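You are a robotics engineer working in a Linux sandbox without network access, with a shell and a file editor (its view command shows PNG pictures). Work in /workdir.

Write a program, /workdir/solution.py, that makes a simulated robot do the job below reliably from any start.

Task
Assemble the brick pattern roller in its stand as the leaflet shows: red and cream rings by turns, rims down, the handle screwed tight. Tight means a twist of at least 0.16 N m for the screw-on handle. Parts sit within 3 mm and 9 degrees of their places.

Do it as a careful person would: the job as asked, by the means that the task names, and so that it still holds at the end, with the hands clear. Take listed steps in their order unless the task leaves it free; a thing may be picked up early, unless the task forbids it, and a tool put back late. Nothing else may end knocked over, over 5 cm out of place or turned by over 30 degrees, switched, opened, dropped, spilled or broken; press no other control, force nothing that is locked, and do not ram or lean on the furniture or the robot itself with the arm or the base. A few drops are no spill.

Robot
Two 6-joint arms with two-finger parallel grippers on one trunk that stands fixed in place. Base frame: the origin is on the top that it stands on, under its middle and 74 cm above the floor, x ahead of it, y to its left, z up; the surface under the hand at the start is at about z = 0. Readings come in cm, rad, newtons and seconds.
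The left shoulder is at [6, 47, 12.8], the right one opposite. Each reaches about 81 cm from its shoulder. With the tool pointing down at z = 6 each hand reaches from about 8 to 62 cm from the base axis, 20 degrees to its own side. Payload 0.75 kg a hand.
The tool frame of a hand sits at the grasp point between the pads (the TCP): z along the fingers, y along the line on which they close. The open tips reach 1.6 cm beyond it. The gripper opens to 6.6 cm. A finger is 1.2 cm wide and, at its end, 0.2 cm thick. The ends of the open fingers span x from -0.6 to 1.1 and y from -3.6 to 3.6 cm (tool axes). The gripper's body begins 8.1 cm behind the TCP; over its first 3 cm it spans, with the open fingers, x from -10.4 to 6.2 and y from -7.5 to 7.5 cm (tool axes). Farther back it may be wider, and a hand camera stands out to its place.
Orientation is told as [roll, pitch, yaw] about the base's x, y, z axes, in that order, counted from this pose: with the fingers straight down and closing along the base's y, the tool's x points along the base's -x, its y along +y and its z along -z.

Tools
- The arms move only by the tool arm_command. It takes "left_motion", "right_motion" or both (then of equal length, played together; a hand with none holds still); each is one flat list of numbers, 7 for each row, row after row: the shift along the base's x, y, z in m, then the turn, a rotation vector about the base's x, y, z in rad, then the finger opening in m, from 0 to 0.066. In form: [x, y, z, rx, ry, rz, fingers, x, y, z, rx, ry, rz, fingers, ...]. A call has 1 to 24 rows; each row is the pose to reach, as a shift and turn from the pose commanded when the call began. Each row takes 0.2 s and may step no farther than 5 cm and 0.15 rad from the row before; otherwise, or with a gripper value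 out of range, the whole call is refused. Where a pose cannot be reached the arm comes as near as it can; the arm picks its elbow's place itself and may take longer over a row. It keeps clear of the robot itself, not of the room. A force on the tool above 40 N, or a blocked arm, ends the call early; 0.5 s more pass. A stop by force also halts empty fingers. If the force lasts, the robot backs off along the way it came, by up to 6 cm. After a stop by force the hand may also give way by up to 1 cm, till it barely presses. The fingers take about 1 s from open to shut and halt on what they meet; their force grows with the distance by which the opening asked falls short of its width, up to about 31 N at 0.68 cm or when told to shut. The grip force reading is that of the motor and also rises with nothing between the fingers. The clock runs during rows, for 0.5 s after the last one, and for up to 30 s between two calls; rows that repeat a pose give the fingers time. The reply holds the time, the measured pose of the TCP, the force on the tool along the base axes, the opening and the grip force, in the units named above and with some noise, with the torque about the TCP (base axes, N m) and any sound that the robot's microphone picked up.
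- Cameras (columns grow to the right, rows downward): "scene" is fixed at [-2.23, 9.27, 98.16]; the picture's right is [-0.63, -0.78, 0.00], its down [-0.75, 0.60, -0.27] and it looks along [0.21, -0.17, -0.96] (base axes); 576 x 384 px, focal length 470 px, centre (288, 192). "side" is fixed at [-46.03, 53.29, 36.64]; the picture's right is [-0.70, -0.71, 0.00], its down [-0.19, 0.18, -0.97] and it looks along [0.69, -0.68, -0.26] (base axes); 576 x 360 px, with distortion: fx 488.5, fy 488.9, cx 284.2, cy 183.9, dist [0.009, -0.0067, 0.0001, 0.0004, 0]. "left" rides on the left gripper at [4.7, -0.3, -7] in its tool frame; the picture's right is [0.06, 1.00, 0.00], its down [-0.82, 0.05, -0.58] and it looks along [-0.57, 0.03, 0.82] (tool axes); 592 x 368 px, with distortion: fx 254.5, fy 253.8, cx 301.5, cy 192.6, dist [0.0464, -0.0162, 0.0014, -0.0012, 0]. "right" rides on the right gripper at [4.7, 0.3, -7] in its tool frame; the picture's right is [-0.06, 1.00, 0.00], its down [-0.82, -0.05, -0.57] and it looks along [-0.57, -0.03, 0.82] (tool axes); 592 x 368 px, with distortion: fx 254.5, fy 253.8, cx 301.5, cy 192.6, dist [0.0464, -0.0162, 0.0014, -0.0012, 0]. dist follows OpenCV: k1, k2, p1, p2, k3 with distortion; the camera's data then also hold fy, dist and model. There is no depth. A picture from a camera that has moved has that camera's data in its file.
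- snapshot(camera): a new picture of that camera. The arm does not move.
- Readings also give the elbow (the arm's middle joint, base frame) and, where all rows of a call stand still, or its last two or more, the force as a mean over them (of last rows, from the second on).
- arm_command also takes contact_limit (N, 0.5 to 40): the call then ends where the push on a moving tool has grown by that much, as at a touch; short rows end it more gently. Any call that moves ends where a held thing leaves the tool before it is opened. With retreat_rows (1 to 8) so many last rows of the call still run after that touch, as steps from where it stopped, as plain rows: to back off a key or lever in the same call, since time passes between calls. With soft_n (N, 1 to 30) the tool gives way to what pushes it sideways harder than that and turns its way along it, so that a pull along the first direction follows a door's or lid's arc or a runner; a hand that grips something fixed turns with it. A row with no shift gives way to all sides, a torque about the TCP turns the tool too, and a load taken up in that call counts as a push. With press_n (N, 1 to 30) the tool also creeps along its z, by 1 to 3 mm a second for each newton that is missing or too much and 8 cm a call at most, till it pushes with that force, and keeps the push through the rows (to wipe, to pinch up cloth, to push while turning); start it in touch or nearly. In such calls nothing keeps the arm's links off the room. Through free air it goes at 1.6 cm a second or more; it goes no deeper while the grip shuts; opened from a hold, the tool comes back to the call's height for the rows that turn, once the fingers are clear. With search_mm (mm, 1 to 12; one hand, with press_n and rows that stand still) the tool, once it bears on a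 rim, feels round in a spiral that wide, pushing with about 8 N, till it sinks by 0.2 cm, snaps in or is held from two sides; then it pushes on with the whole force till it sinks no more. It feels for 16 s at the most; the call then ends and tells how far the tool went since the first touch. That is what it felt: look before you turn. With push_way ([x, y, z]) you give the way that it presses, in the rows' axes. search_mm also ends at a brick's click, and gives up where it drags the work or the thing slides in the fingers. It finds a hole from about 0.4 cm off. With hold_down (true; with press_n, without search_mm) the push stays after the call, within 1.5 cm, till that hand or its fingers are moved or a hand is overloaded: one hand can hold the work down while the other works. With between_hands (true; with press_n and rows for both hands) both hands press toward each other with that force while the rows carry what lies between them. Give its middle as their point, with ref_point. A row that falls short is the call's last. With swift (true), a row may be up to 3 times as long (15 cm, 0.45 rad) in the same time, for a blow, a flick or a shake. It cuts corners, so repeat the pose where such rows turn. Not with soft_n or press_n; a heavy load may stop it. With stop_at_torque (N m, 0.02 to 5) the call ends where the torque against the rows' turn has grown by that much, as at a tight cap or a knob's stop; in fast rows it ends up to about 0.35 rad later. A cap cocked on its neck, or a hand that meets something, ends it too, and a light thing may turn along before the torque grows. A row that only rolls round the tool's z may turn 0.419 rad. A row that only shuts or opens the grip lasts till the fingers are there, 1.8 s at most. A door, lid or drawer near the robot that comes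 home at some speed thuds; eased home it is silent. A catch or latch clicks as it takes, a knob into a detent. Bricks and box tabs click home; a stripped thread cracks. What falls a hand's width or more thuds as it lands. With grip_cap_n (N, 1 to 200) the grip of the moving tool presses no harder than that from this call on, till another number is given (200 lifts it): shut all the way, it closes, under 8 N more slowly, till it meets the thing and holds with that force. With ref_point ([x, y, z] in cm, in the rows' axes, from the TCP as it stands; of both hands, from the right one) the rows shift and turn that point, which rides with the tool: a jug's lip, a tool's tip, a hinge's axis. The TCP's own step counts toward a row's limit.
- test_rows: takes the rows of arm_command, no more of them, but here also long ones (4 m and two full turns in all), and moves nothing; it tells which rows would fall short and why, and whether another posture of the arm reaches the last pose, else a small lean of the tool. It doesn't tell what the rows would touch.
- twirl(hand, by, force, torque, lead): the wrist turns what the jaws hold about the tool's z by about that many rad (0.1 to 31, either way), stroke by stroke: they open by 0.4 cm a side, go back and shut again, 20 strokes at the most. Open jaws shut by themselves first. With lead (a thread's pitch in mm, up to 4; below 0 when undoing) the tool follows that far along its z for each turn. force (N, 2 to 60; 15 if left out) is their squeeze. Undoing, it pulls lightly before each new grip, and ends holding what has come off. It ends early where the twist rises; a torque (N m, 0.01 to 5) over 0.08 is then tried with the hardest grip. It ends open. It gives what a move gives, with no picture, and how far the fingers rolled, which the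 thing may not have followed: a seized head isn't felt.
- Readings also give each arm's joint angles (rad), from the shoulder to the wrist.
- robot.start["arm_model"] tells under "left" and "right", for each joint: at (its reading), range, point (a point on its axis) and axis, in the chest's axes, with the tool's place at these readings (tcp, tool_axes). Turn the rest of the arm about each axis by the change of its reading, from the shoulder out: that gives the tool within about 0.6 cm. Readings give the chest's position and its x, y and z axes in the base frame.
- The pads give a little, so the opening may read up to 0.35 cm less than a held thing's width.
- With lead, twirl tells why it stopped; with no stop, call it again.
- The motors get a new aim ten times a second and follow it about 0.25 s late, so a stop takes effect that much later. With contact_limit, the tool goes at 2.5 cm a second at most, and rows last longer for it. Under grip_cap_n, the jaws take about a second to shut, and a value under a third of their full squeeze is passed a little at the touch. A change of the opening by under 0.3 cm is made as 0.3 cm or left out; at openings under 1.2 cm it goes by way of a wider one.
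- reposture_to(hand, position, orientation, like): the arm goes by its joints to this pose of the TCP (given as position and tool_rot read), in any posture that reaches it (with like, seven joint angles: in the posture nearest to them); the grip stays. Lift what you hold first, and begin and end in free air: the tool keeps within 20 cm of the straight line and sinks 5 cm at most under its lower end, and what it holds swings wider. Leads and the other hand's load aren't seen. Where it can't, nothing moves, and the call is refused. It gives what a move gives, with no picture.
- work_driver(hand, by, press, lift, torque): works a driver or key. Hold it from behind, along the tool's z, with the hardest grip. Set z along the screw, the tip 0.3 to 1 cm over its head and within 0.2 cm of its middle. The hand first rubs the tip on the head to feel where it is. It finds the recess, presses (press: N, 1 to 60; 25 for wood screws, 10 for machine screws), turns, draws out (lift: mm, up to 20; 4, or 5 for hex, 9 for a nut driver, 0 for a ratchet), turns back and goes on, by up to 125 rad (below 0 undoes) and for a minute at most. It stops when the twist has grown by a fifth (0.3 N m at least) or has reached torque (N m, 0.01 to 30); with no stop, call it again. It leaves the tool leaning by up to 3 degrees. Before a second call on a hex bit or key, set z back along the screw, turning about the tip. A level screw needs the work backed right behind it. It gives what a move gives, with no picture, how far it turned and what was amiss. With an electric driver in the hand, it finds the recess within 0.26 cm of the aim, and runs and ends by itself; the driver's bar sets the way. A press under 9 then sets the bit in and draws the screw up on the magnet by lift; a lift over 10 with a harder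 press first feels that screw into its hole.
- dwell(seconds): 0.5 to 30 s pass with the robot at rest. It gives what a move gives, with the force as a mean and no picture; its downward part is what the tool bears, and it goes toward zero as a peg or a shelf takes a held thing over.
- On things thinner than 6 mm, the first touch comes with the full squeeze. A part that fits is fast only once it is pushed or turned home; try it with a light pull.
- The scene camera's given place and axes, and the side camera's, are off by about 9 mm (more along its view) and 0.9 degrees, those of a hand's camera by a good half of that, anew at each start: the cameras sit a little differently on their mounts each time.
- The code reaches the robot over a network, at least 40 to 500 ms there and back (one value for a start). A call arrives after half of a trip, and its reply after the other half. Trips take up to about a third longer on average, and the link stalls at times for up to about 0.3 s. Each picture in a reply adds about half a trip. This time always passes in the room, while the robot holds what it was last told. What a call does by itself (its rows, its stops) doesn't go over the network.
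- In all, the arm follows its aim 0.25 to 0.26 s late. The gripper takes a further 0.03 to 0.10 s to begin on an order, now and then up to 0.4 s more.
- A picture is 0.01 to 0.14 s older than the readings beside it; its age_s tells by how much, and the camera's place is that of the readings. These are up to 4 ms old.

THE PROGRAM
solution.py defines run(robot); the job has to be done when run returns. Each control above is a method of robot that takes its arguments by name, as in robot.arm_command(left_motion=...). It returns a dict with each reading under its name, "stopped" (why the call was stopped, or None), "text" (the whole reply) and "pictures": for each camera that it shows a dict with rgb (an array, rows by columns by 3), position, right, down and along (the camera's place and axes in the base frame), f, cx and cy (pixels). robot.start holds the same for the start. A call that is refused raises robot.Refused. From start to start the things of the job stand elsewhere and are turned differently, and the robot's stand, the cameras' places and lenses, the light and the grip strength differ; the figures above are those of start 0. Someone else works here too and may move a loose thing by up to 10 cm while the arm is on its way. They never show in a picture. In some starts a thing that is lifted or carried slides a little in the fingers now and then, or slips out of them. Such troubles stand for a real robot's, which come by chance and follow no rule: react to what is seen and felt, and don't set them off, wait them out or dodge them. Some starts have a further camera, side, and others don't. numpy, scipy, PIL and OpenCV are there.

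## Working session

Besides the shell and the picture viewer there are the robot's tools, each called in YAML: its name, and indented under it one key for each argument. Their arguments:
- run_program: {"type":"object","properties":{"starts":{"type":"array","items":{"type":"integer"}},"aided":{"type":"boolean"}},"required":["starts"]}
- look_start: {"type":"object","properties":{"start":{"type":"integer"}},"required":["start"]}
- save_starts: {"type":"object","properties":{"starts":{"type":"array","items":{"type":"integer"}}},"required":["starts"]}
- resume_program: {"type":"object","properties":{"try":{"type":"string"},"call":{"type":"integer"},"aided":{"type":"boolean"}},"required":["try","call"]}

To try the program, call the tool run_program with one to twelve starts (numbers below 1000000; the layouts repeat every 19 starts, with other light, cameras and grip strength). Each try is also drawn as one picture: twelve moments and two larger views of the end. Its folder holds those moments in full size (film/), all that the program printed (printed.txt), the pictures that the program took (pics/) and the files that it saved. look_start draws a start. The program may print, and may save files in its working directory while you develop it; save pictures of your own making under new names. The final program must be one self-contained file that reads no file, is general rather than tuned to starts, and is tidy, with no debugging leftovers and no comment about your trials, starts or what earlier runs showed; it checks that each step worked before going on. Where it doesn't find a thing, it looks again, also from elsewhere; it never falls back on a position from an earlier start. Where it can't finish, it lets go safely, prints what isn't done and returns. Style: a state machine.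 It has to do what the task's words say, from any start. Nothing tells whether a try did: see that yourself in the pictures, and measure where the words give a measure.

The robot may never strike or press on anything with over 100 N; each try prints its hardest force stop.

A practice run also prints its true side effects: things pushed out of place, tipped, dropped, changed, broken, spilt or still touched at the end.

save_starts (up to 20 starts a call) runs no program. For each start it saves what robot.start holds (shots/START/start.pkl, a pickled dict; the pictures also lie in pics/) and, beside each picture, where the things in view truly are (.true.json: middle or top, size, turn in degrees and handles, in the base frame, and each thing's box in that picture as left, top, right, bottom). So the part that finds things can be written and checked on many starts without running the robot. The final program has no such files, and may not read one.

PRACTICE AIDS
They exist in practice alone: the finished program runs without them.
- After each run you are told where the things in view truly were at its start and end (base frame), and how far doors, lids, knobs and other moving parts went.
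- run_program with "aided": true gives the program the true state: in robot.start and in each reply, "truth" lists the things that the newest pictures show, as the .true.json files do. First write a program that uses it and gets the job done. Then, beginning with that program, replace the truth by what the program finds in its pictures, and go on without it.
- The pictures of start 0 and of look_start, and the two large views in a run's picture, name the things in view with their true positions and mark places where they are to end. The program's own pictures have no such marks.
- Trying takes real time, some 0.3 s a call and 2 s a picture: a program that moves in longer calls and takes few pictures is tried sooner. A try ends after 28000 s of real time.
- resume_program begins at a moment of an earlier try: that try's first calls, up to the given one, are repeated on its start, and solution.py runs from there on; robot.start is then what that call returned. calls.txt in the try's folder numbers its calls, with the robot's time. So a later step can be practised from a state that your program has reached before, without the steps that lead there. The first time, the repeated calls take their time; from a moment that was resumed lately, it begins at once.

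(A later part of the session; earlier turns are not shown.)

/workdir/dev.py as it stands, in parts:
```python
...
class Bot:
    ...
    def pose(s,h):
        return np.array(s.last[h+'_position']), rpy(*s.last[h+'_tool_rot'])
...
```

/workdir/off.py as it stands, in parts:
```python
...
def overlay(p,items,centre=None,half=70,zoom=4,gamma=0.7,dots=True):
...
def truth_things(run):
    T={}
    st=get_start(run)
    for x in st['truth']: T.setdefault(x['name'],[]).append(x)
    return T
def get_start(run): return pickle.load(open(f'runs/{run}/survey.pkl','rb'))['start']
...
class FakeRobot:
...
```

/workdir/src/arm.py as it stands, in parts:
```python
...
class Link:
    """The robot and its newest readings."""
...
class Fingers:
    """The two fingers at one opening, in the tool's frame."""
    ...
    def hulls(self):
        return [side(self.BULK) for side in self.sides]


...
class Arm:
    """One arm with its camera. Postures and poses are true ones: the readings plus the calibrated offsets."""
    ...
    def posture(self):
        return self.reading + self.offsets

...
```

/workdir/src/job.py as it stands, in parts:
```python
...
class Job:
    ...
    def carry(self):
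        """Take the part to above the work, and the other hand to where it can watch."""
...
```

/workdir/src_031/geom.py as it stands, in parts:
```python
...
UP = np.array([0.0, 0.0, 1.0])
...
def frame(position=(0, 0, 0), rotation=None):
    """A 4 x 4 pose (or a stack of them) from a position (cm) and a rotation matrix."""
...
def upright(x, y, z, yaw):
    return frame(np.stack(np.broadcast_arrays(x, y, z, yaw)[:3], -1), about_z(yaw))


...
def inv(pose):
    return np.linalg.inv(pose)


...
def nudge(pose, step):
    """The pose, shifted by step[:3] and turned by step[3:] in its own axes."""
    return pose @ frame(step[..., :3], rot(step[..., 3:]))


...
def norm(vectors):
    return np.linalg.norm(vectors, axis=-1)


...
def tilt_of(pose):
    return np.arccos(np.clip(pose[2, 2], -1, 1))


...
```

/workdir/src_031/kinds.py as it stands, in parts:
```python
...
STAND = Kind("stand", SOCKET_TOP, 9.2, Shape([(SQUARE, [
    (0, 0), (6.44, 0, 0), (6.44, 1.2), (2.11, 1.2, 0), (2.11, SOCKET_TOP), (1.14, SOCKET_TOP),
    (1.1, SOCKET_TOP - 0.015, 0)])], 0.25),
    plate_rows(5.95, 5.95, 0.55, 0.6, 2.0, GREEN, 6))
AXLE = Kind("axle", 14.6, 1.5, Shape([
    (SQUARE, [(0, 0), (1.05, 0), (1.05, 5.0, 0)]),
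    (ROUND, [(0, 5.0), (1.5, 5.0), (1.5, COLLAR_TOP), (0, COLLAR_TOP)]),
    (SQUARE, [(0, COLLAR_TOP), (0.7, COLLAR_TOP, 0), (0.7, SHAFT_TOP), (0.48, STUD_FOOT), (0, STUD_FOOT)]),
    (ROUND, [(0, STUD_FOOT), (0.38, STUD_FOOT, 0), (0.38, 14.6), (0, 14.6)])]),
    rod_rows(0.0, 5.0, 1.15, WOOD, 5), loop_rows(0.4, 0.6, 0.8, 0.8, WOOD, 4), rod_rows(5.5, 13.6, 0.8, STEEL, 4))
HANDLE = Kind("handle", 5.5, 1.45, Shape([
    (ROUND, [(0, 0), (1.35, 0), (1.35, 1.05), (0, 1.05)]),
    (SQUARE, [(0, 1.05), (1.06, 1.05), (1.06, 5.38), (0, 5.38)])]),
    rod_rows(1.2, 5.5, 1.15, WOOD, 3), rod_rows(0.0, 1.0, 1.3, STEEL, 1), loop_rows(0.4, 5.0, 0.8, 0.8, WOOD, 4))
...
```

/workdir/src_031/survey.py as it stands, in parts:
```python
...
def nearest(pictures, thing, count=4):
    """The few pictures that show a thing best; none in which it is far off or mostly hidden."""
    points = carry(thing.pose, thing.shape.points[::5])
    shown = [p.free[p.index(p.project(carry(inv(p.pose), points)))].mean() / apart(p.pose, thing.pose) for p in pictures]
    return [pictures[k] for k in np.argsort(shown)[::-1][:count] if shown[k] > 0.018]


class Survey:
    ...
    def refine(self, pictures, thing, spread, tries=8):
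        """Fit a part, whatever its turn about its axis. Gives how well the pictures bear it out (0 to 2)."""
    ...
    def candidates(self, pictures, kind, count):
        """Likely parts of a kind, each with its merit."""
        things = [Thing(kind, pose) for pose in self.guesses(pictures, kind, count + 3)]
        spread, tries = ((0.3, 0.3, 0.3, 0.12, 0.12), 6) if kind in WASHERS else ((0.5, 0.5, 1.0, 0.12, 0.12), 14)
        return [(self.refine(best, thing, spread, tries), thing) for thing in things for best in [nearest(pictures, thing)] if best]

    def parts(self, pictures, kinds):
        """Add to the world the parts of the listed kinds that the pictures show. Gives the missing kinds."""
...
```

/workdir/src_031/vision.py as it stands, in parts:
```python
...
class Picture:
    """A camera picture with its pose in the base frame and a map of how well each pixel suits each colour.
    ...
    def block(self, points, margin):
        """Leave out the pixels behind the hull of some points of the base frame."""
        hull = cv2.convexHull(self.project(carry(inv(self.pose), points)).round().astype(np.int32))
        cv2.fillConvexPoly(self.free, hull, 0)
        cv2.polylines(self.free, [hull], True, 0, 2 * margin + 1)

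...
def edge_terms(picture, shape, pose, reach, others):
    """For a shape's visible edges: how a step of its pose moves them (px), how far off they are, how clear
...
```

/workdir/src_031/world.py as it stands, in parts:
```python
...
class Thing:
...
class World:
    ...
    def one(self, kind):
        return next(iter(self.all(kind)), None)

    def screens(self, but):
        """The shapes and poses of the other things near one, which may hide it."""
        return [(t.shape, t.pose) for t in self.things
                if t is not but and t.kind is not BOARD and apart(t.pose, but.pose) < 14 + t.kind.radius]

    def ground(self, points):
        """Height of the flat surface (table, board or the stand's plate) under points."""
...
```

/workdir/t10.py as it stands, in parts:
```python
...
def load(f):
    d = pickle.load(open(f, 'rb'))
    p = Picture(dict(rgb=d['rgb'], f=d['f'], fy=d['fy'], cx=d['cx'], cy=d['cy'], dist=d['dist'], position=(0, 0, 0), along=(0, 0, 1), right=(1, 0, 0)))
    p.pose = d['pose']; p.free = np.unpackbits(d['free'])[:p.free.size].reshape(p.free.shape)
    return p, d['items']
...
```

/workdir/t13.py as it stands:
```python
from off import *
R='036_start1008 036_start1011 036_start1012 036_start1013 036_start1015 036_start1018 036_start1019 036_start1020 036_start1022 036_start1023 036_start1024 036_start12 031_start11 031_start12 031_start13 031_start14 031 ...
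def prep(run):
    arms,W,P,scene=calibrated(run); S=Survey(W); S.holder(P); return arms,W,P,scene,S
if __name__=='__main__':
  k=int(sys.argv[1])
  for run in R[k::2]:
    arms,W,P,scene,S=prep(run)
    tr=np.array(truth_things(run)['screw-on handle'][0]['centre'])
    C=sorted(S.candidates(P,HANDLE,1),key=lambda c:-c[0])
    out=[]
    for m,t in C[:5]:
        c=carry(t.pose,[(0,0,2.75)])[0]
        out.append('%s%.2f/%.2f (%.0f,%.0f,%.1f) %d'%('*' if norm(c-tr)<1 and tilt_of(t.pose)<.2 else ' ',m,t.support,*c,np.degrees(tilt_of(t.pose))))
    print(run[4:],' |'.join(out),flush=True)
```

```bash
cd /workdir && export OMP_NUM_THREADS=1 && cat mont.py | head -30 && cat > t14.py <<'E'
from t13 import *
ims=[]
for run in ['036_start1015','036_start12','030_start6']:
    arms,W,P,scene,S=prep(run)
    tr=np.array(truth_things(run)['screw-on handle'][0]['centre'])
    t=Thing(HANDLE,upright(tr[0],tr[1],0.8,0)); B=nearest(P,t)
    print(S.refine(B,t,(0.5,0.5,1,.12,.12),14),t.support)
    for p in B[:3]:
        ims+= [overlay(p,[(t.shape,t.pose)],carry(t.pose,[(0,0,2.7)])[0],36,3.5,dots=d) for d in (0,1)]
cv2.imwrite('v/m.png',np.vstack([np.hstack(ims[i:i+6]) for i in range(0,len(ims),6)])[...,::-1])
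E
python t14.py
```

```text
import pickle, numpy as np, cv2, sys
def load(s): return pickle.load(open(f'shots/{s}/start.pkl','rb'))
def montage(ims, cols, labels=None):
    h=max(i.shape[0] for i in ims); w=max(i.shape[1] for i in ims)
    rows=(len(ims)+cols-1)//cols
    M=np.zeros((rows*h,cols*w,3),np.uint8)
    for k,i in enumerate(ims):
        r,c=divmod(k,cols); M[r*h:r*h+i.shape[0],c*w:c*w+i.shape[1]]=i
        if labels: cv2.putText(M,str(labels[k]),(c*w+4,r*h+16),cv2.FONT_HERSHEY_SIMPLEX,0.55,(255,255,0),2)
    return M
def save(p,rgb): cv2.imwrite(p,rgb[...,::-1])
if __name__=='__main__':
    for n,ss in enumerate([range(0,9),range(9,19)]):
        save(f'v/scene{n}.png',montage([load(s)['pictures']['scene']['rgb'] for s in ss],3,list(ss)))
1.0820776144101736 0.6103828114565686
1.121456697562614 0.6389360133027701
0.8884910261909099 0.5009249756705697Traceback (most recent call last):
  File "/workdir/t14.py", line 10, in <module>
    cv2.imwrite('v/m.png',np.vstack([np.hstack(ims[i:i+6]) for i in range(0,len(ims),6)])[...,::-1])
                          ~~~~~~~~~^^^^^^^^^^^^^^^^^^^^^^^^^^^^^^^^^^^^^^^^^^^^^^^^^^^^^^
    return _nx.concatenate(arrs, 0, dtype=dtype, casting=casting)
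           ~~~~~~~~~~~~~~~^^^^^^^^^^^^^^^^^^^^^^^^^^^^^^^^^^^^^^^
ValueError: all the input array dimensions except for the concatenation axis must match exactly, but along dimension 1, the array at index 0 has size 1512 and the array at index 2 has size 1008
```

View /workdir/v/m.png

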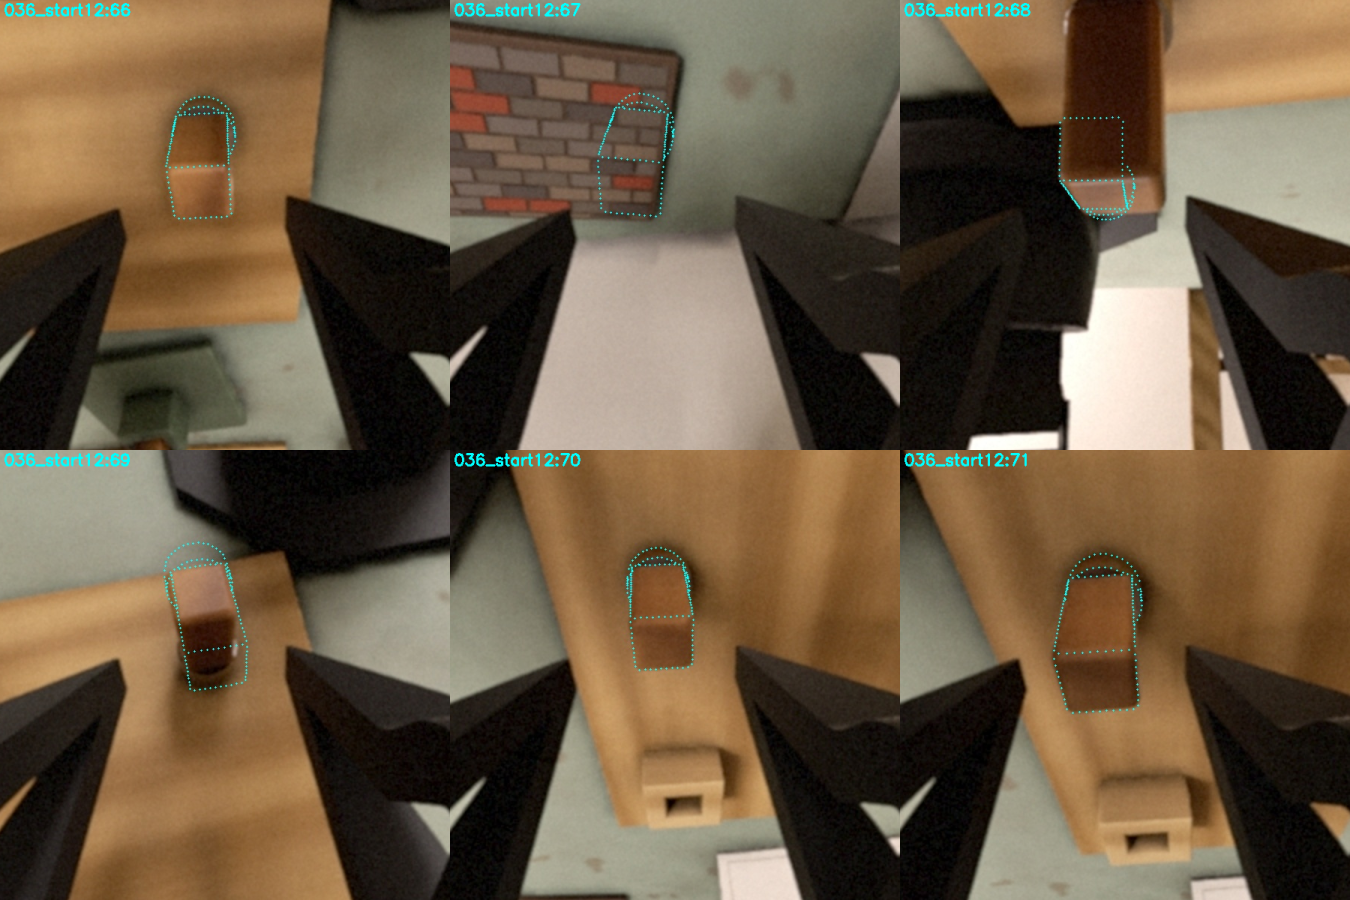

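```bash
cd /workdir && export OMP_NUM_THREADS=1 && sed -i "s#^cv2.imwrite.*#save('v/m.png',montage(ims,6))#" t14.py && python t14.py
```

```text
1.0820776144101736 0.6103828114565686
1.121456697562614 0.6389360133027701
0.8884910261909099 0.5009249756705697
```

View /workdir/v/m.png

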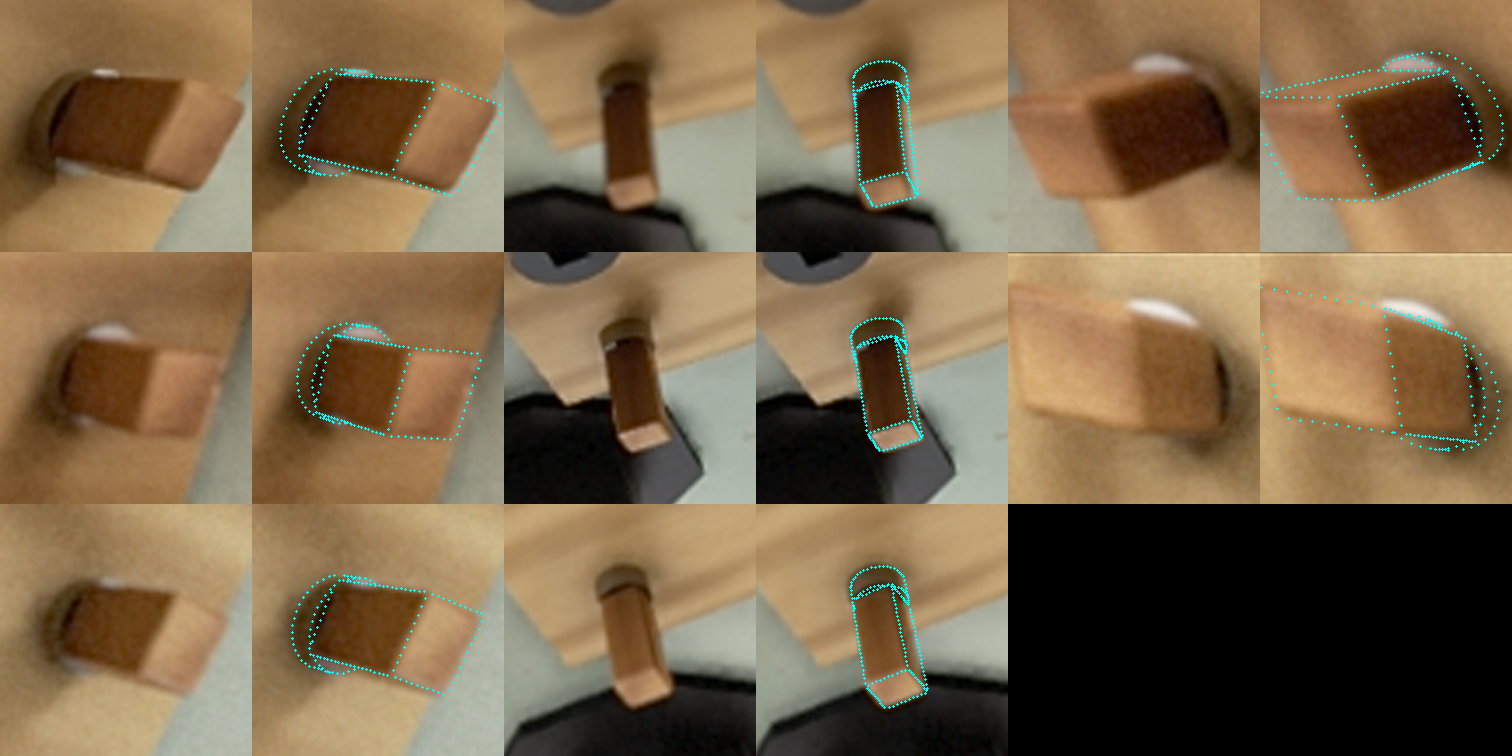

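```bash
cd /workdir && export OMP_NUM_THREADS=1 && grep -E 'STATE|TROUBLE|look handle|plan handle|part \* handle' runs/036_start12/log.txt | awk '$1>330' | cut -c1-140 | head -60; ls runs/036_start12/pics | grep json | grep -v true | awk -F_ '$1+0>330' | sed 's/.json//' | tr '\n' ' ' | sed 's/_left/L/g; s/_right/R/g; s/_scene/S/g'; echo;  grep -E 'TROUBLE|look handle|plan handle|part \* handle' runs/036_start1015/log.txt | cut -c1-140 | head; ls runs/036_start1015/pics | grep json | grep -v true | awk -F_ '$1+0>300' | sed 's/.json//' | tr '\n' ' ' | sed 's/_left/L/g; s/_right/R/g; s/_scene/S/g'
```

```text
344 STATE carry call 211 done 4
352 STATE insert call 213 done 4
370 STATE lower call 231 done 4
381 STATE check call 240 done 4
382 STATE choose call 242 done 5
382 STATE pick call 242 done 5
400 STATE carry call 252 done 5
408 STATE insert call 254 done 5
426 STATE lower call 272 done 5
435 STATE check call 280 done 5
436 STATE choose call 282 done 6
436 STATE pick call 282 done 6
456 STATE carry call 293 done 6
467 STATE insert call 296 done 6
485 STATE lower call 314 done 6
493 STATE check call 322 done 6
494 STATE choose call 324 done 7
494 STATE pick call 324 done 7
512 STATE carry call 334 done 7
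522 STATE insert call 336 done 7
533 STATE lower call 348 done 7
541 STATE check call 355 done 7
541 STATE choose call 356 done 8
541 STATE pick call 356 done 8
562 STATE carry call 368 done 8
573 STATE insert call 370 done 8
587 STATE lower call 384 done 8
594 STATE check call 390 done 8
594 STATE choose call 391 done 9
594 STATE pick call 391 done 9
594 plan handle 2.7 right lean 10 [ 16.775 -33.023   0.623] [ 0.787 -0.637  2.555  0.114  1.12  -0.842]
602 look handle 0.87 0.48 [ 0.323  0.319 -0.08   0.008  0.006 -0.021]
604 TROUBLE the handle is not as it was seen -> look_round
604 STATE look_round call 395 done 9
674   part * handle 1.00 0.59 [ 51.8 -46.4   2.3] 105
674 STATE choose call 435 done 9
674 TROUBLE no handle is within sight and reach -> look_round
674 STATE look_round call 435 done 9
746   part * handle 0.93 0.60 [ 32.5 -31.8  -1.7] 2
746 STATE choose call 474 done 9
746 TROUBLE no handle is within sight and reach -> look_round
746 STATE look_round call 474 done 9
826   part * handle 0.97 0.54 [ 55.7 -39.9   0.8] 11
826 STATE choose call 515 done 9
826 STATE pick call 515 done 9
826 plan handle 2.5 right lean 10 [ 55.705 -39.863   0.801] [ 0.083  0.266  1.68   0.131  0.869 -0.052]
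840 look handle 0.73 0.43 [ 0.04  -0.573  0.142  0.043 -0.03  -0.152]
842 TROUBLE the handle is not as it was seen -> look_round
842 STATE look_round call 518 done 9
915   part * handle 0.97 0.56 [ 15.4 -41.2   1.8] 78
915 STATE choose call 559 done 9
915 STATE pick call 559 done 9
915 plan handle 9.9 right lean 35 [ 15.418 -41.219   1.812] [ 1.122  0.053  2.265 -0.19   1.556  2.842]
930 look handle 0.63 0.36 [-0.237  0.46   0.09  -0.007  0.046 -0.073]
932 TROUBLE the handle is not as it was seen -> look_round
932 STATE look_round call 562 done 9
1057 STATE choose call 620 done 9
1057 TROUBLE no handle is within sight and reach -> look_round
1057 STATE look_round call 620 done 9
1137   part * handle 1.11 0.60 [ 16.2 -36.4   3.9] 74
334L 335R 343L 344R 362R 365R 367R 372R 376R 377L 385R 386L 395L 399R 403R 408R 411R 412L 416R 417L 432L 435R 438S 440L 442L 444L 446L 448L 450L 452L 454L 456L 460R 462R 464R 466R 468R 470R 472R 474R 476R 478S 480L 482L 484L 486L 488L 490L 492L 494L 496L 500R 502R 504R 506R 508R 510R 512R 514R 516R 518S 520L 522L 524L 526L 528L 530L 532L 534L 536L 539R 541R 544R 546R 548R 550R 552R 554R 557R 561R 565S 567L 569L 571L 573L 575L 577L 579L 581L 584L 587R 589R 592R 594R 596R 598R 600R 602R 604R 607R 610S 612L 614L 616L 618L 620L 622L 624L 626L 628L 631R 633R 635R 637R 639R 642R 645R 648R 650R 653R 655R 657R 659R 662R 664R 666R 668R 670S 672L 674L 676L 678L 680L 682L 684L 686L 688L 691R 693R 695R 697R 699R 702R 704R 706R 708R 711R 714S 716L 718L 720L 722L 724L 726L 728L 730L 732L 735R 737R 739R 741R 743R 745R 747R 750R 752R 755R 759R 764R 767R 768L 776R 777L 788L 790L 793L 797L 800R 802R 903L 
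67   part * handle 1.13 0.65 [ 17.  -28.    0.7] 1
107 TROUBLE the axle lay awkwardly -> set_down
339 TROUBLE the red ring is not as it was seen -> look_round
408   part * handle 1.27 0.73 [ 51.9 -41.6   2.2] 105
628 TROUBLE no handle is within sight and reach -> look_round
698   part * handle 1.17 0.64 [ 16.7 -28.1   0.8] 2
698 plan handle 3.2 right lean 10 [ 16.727 -28.078   0.802] [ 0.915 -0.484  2.457  0.143  1.055 -0.713]
712 look handle 0.95 0.56 [ 0.273  0.494 -0.521 -0.024 -0.003  0.014]
714 look handle 1.08 0.62 [ 0.032 -0.192  0.569  0.012 -0.027  0.018]
762 plan handle 2.3 right lean 0 [21.82  -2.055 16.236] [ 1.243  0.492  0.744  0.     1.906 -1.386]
302R 307L 309L 314L 317L 318R 327L 328R 340R 343L 346L 351L 354L 355R 361L 362R 380R 383L 385L 391L 394L 395R 399L 400R 411R 415L 417L 422L 425L 426R 432L 433R 444R 447R 449R 454R 457R 458L 467R 468L 477L 480S 482L 484L 486L 488L 490L 492L 494L 496L 498L 502R 504R 506R 508R 510R 512R 514R 516R 518R 522R 524R 529R 532R 533L 537L 541R 542L 554L 556L 558L 561L 565R 567R 674L 
```

```bash
cd /workdir && export OMP_NUM_THREADS=1 && cat >> off.py <<'E'
def late(run,arms,lo,hi,opening=6.6):
    out=[]
    st=get_start(run); link=Link(FakeRobot(st))
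    for a in arms:
        raw=Arm(link,a.side)
        for f in sorted(glob.glob(f'runs/{run}/pics/*_{a.side}.json')):
            if lo<=int(f.split('/')[-1].split('_')[0])<=hi:
                j=json.load(open(f)); j['rgb']=np.array(Image.open(f[:-4]+'png'))[...,:3]; p=Picture(j)
                tool=a.chain.tool(raw.chain.posture(p.pose@inv(raw.mount),np.array([1,0,1.6,0,1.5,0]))+a.offsets)
                p.pose=tool@a.mount
                for hull in Fingers(opening).hulls(): p.block(carry(tool,hull),3)
                out.append(p)
    return out
E
cat > t15.py <<'E'
from t13 import *
LATE=[('036_start12',440,474),('036_start12',480,516),('036_start12',520,554),('036_start12',567,602),('036_start12',612,648),('036_start12',672,708),('036_start12',716,752),('036_start1015',482,518),('036_start1015',362,0)][:8]
def chance(B,t,W):
    o=W.screens(t); v=[]
    for k in range(6):
        terms=np.vstack([edge_terms(p,t.shape,nudge(t.pose,np.r_[0.55*np.cos(k*1.047),0.55*np.sin(k*1.047),0.5*(-1)**k,0,0,0]),2,o) for p in B])
        v.append((terms[:,8]*terms[:,7]*np.exp(-.5*(terms[:,6]/.8)**2)).sum()/(terms[:,8].sum()+3))
    return np.mean(v)
def gap(t,W):
    p=carry(t.pose,t.shape.points); return (p[:,2]-W.ground(p)).min()
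if __name__=='__main__':
  k=int(sys.argv[1])
  for run,lo,hi in (LATE+[(r,0,0) for r in R[:12]])[k::2]:
    arms,W,P,scene,S=prep(run)
    if lo: 
        P=late(run,arms,lo,hi); W.things.append(Thing(AXLE,W.one(STAND).pose@frame(1.8*UP)))
    else: S.parts(P,[AXLE])
    tr=np.array(truth_things(run)['screw-on handle'][0]['centre'])
    C=sorted(S.candidates(P,HANDLE,1),key=lambda c:-c[0])
    out=[]
    t=Thing(HANDLE,upright(*tr[:2],0.8,0)); B=nearest(P,t)
    out.append('T %d %.2f'%(len(B),S.refine(B,t,(0.5,0.5,1,.12,.12),14) if B else 0))
    for m,t in C[:4]:
        c=carry(t.pose,[(0,0,2.75)])[0]; B=nearest(P,t)
        out.append('%s%.2f/%.2f (%.0f,%.0f) %d n%d c%.2f g%.1f'%('*' if norm(c-tr)<1 and tilt_of(t.pose)<.2 else ' ',m,t.support,*c[:2],np.degrees(tilt_of(t.pose)),len(B),chance(B,t,W) if B else 0,gap(t,W)))
    print(run[9:],lo,' |'.join(out),flush=True)
E
python t15.py 0 > v/a.txt & python t15.py 1 > v/b.txt; wait; cat v/a.txt v/b.txt
```

```text
12 440 T 4 1.04 |*1.04/0.59 (17,-33) 0 n4 c0.25 g0.1 |*1.03/0.59 (17,-33) 0 n4 c0.25 g0.1 | 1.01/0.58 (55,-41) 12 n1 c0.28 g0.3 | 1.00/0.59 (53,-44) 106 n1 c0.34 g-0.5
12 520 T 4 0.99 |*0.99/0.57 (17,-33) 0 n4 c0.25 g-0.0 | 0.98/0.56 (53,-43) 105 n1 c0.22 g-0.4 | 0.98/0.54 (55,-41) 10 n1 c0.34 g0.5 | 0.81/0.46 (58,-41) 102 n2 c0.26 g-0.4
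12 612 T 4 0.86 |*0.86/0.50 (17,-33) 0 n4 c0.23 g0.1 | 0.68/0.38 (30,-30) 18 n4 c0.22 g-2.2 | 0.67/0.38 (32,-29) 90 n4 c0.23 g0.5 | 0.59/0.33 (52,-43) 17 n2 c0.22 g-0.3
12 716 T 4 0.97 |*0.96/0.55 (17,-33) 0 n4 c0.24 g0.0 | 0.60/0.37 (52,-47) 14 n2 c0.28 g0.3 | 0.58/0.35 (37,21) 6 n4 c0.19 g-1.3 | 0.57/0.36 (33,-31) 2 n4 c0.18 g-0.7
1008 0 T 2 1.19 |*1.20/0.67 (12,-28) 2 n3 c0.28 g-0.1 | 0.79/0.45 (47,-38) 109 n1 c0.33 g0.4 | 0.78/0.42 (10,-28) 86 n2 c0.23 g0.3 | 0.69/0.44 (47,-42) 3 n1 c0.29 g1.5
1012 0 T 3 1.21 |*1.25/0.69 (16,-28) 0 n2 c0.25 g0.2 | 0.79/0.52 (40,-18) 95 n4 c0.22 g0.3 | 0.74/0.39 (14,-28) 81 n2 c0.22 g0.0 | 0.69/0.38 (15,-32) 9 n2 c0.21 g-1.7
1015 0 T 2 1.08 |*1.10/0.63 (17,-28) 0 n2 c0.26 g0.0 | 0.74/0.46 (52,-39) 98 n1 c0.37 g1.2 | 0.71/0.39 (46,10) 8 n4 c0.33 g-1.4 | 0.68/0.38 (17,-28) 75 n2 c0.22 g1.1
1019 0 T 3 0.92 |*1.18/0.69 (17,-33) 1 n3 c0.31 g0.1 | 0.88/0.49 (51,-45) 28 n1 c0.36 g0.4 | 0.79/0.51 (42,-28) 102 n4 c0.30 g-0.3 | 0.77/0.48 (53,-45) 101 n1 c0.38 g-0.2
1022 0 T 4 1.01 |*1.01/0.56 (11,-24) 1 n4 c0.29 g0.0 | 0.82/0.44 (10,-24) 84 n3 c0.25 g0.2 | 0.71/0.47 (35,-19) 101 n4 c0.21 g-0.4 | 0.69/0.43 (46,-46) 5 n1 c0.25 g2.2
1024 0 T 4 0.98 |*0.98/0.58 (12,-28) 0 n3 c0.25 g-0.2 | 0.77/0.50 (36,-19) 104 n4 c0.24 g-0.4 | 0.75/0.38 (10,-29) 100 n2 c0.20 g-0.8 | 0.71/0.45 (36,-19) 22 n4 c0.24 g-0.8
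12 480 T 4 0.87 |*0.87/0.51 (17,-33) 0 n4 c0.23 g0.1 | 0.84/0.49 (53,-42) 103 n2 c0.29 g-0.6 | 0.57/0.35 (51,-42) 19 n2 c0.27 g1.2 | 0.56/0.36 (54,-41) 90 n2 c0.23 g0.9
12 567 T 3 0.93 |*0.93/0.51 (17,-33) 0 n3 c0.24 g0.2 | 0.64/0.36 (32,-29) 91 n4 c0.19 g0.7 | 0.53/0.29 (31,-29) 109 n4 c0.19 g-0.1 | 0.52/0.28 (32,-29) 14 n4 c0.21 g-2.7
12 672 T 4 0.95 | 1.02/0.57 (17,-34) 88 n2 c0.37 g0.8 | 0.98/0.63 (30,-31) 5 n4 c0.24 g-2.7 |*0.82/0.45 (17,-33) 4 n4 c0.26 g0.0 | 0.78/0.47 (16,-40) 101 n1 c0.31 g0.3
1015 482 T 4 1.13 |*1.13/0.63 (17,-28) 0 n4 c0.28 g0.0 | 1.07/0.61 (16,-32) 76 n2 c0.31 g0.9 | 1.04/0.60 (55,-36) 17 n1 c0.33 g-0.4 | 1.00/0.54 (16,-30) 76 n2 c0.31 g1.4
1011 0 T 4 1.02 |*1.05/0.57 (17,-33) 3 n4 c0.32 g-0.2 | 0.99/0.55 (31,-32) 3 n4 c0.22 g-1.2 | 0.95/0.61 (42,-22) 26 n4 c0.30 g-0.6 | 0.90/0.58 (42,-22) 115 n4 c0.30 g-0.1
1013 0 T 4 1.03 |*1.04/0.60 (11,-28) 0 n4 c0.31 g-0.3 | 0.97/0.59 (48,-36) 9 n1 c0.36 g0.6 | 0.81/0.53 (35,-18) 112 n4 c0.32 g-0.6 | 0.72/0.46 (36,-18) 25 n4 c0.25 g-0.8
1018 0 T 3 1.13 |*1.12/0.67 (12,-28) 0 n3 c0.27 g-0.0 | 0.86/0.55 (27,-28) 9 n4 c0.21 g-3.3 | 0.81/0.44 (10,-28) 95 n2 c0.23 g-0.6 | 0.60/0.33 (11,-29) 106 n3 c0.22 g-0.7
1020 0 T 4 0.88 |*0.99/0.59 (11,-28) 2 n4 c0.29 g-0.2 | 0.89/0.45 (39,-32) 21 n4 c0.26 g-1.9 | 0.72/0.37 (38,-32) 11 n4 c0.24 g-1.8 | 0.62/0.37 (40,-31) 93 n4 c0.27 g0.2
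1023 0 T 4 1.02 | 1.06/0.57 (33,-35) 11 n2 c0.23 g-1.1 |*1.02/0.62 (12,-23) 1 n4 c0.29 g-0.2 | 1.01/0.66 (49,-32) 87 n2 c0.33 g-0.1 | 0.89/0.55 (48,-33) 115 n2 c0.30 g-1.7
12 0 T 4 1.12 |*1.03/0.59 (17,-33) 0 n4 c0.25 g0.1 | 0.73/0.42 (36,19) 116 n4 c0.27 g-3.0 | 0.70/0.40 (36,18) 93 n4 c0.26 g-1.3 | 0.65/0.41 (41,-29) 29 n4 c0.25 g-0.6
```

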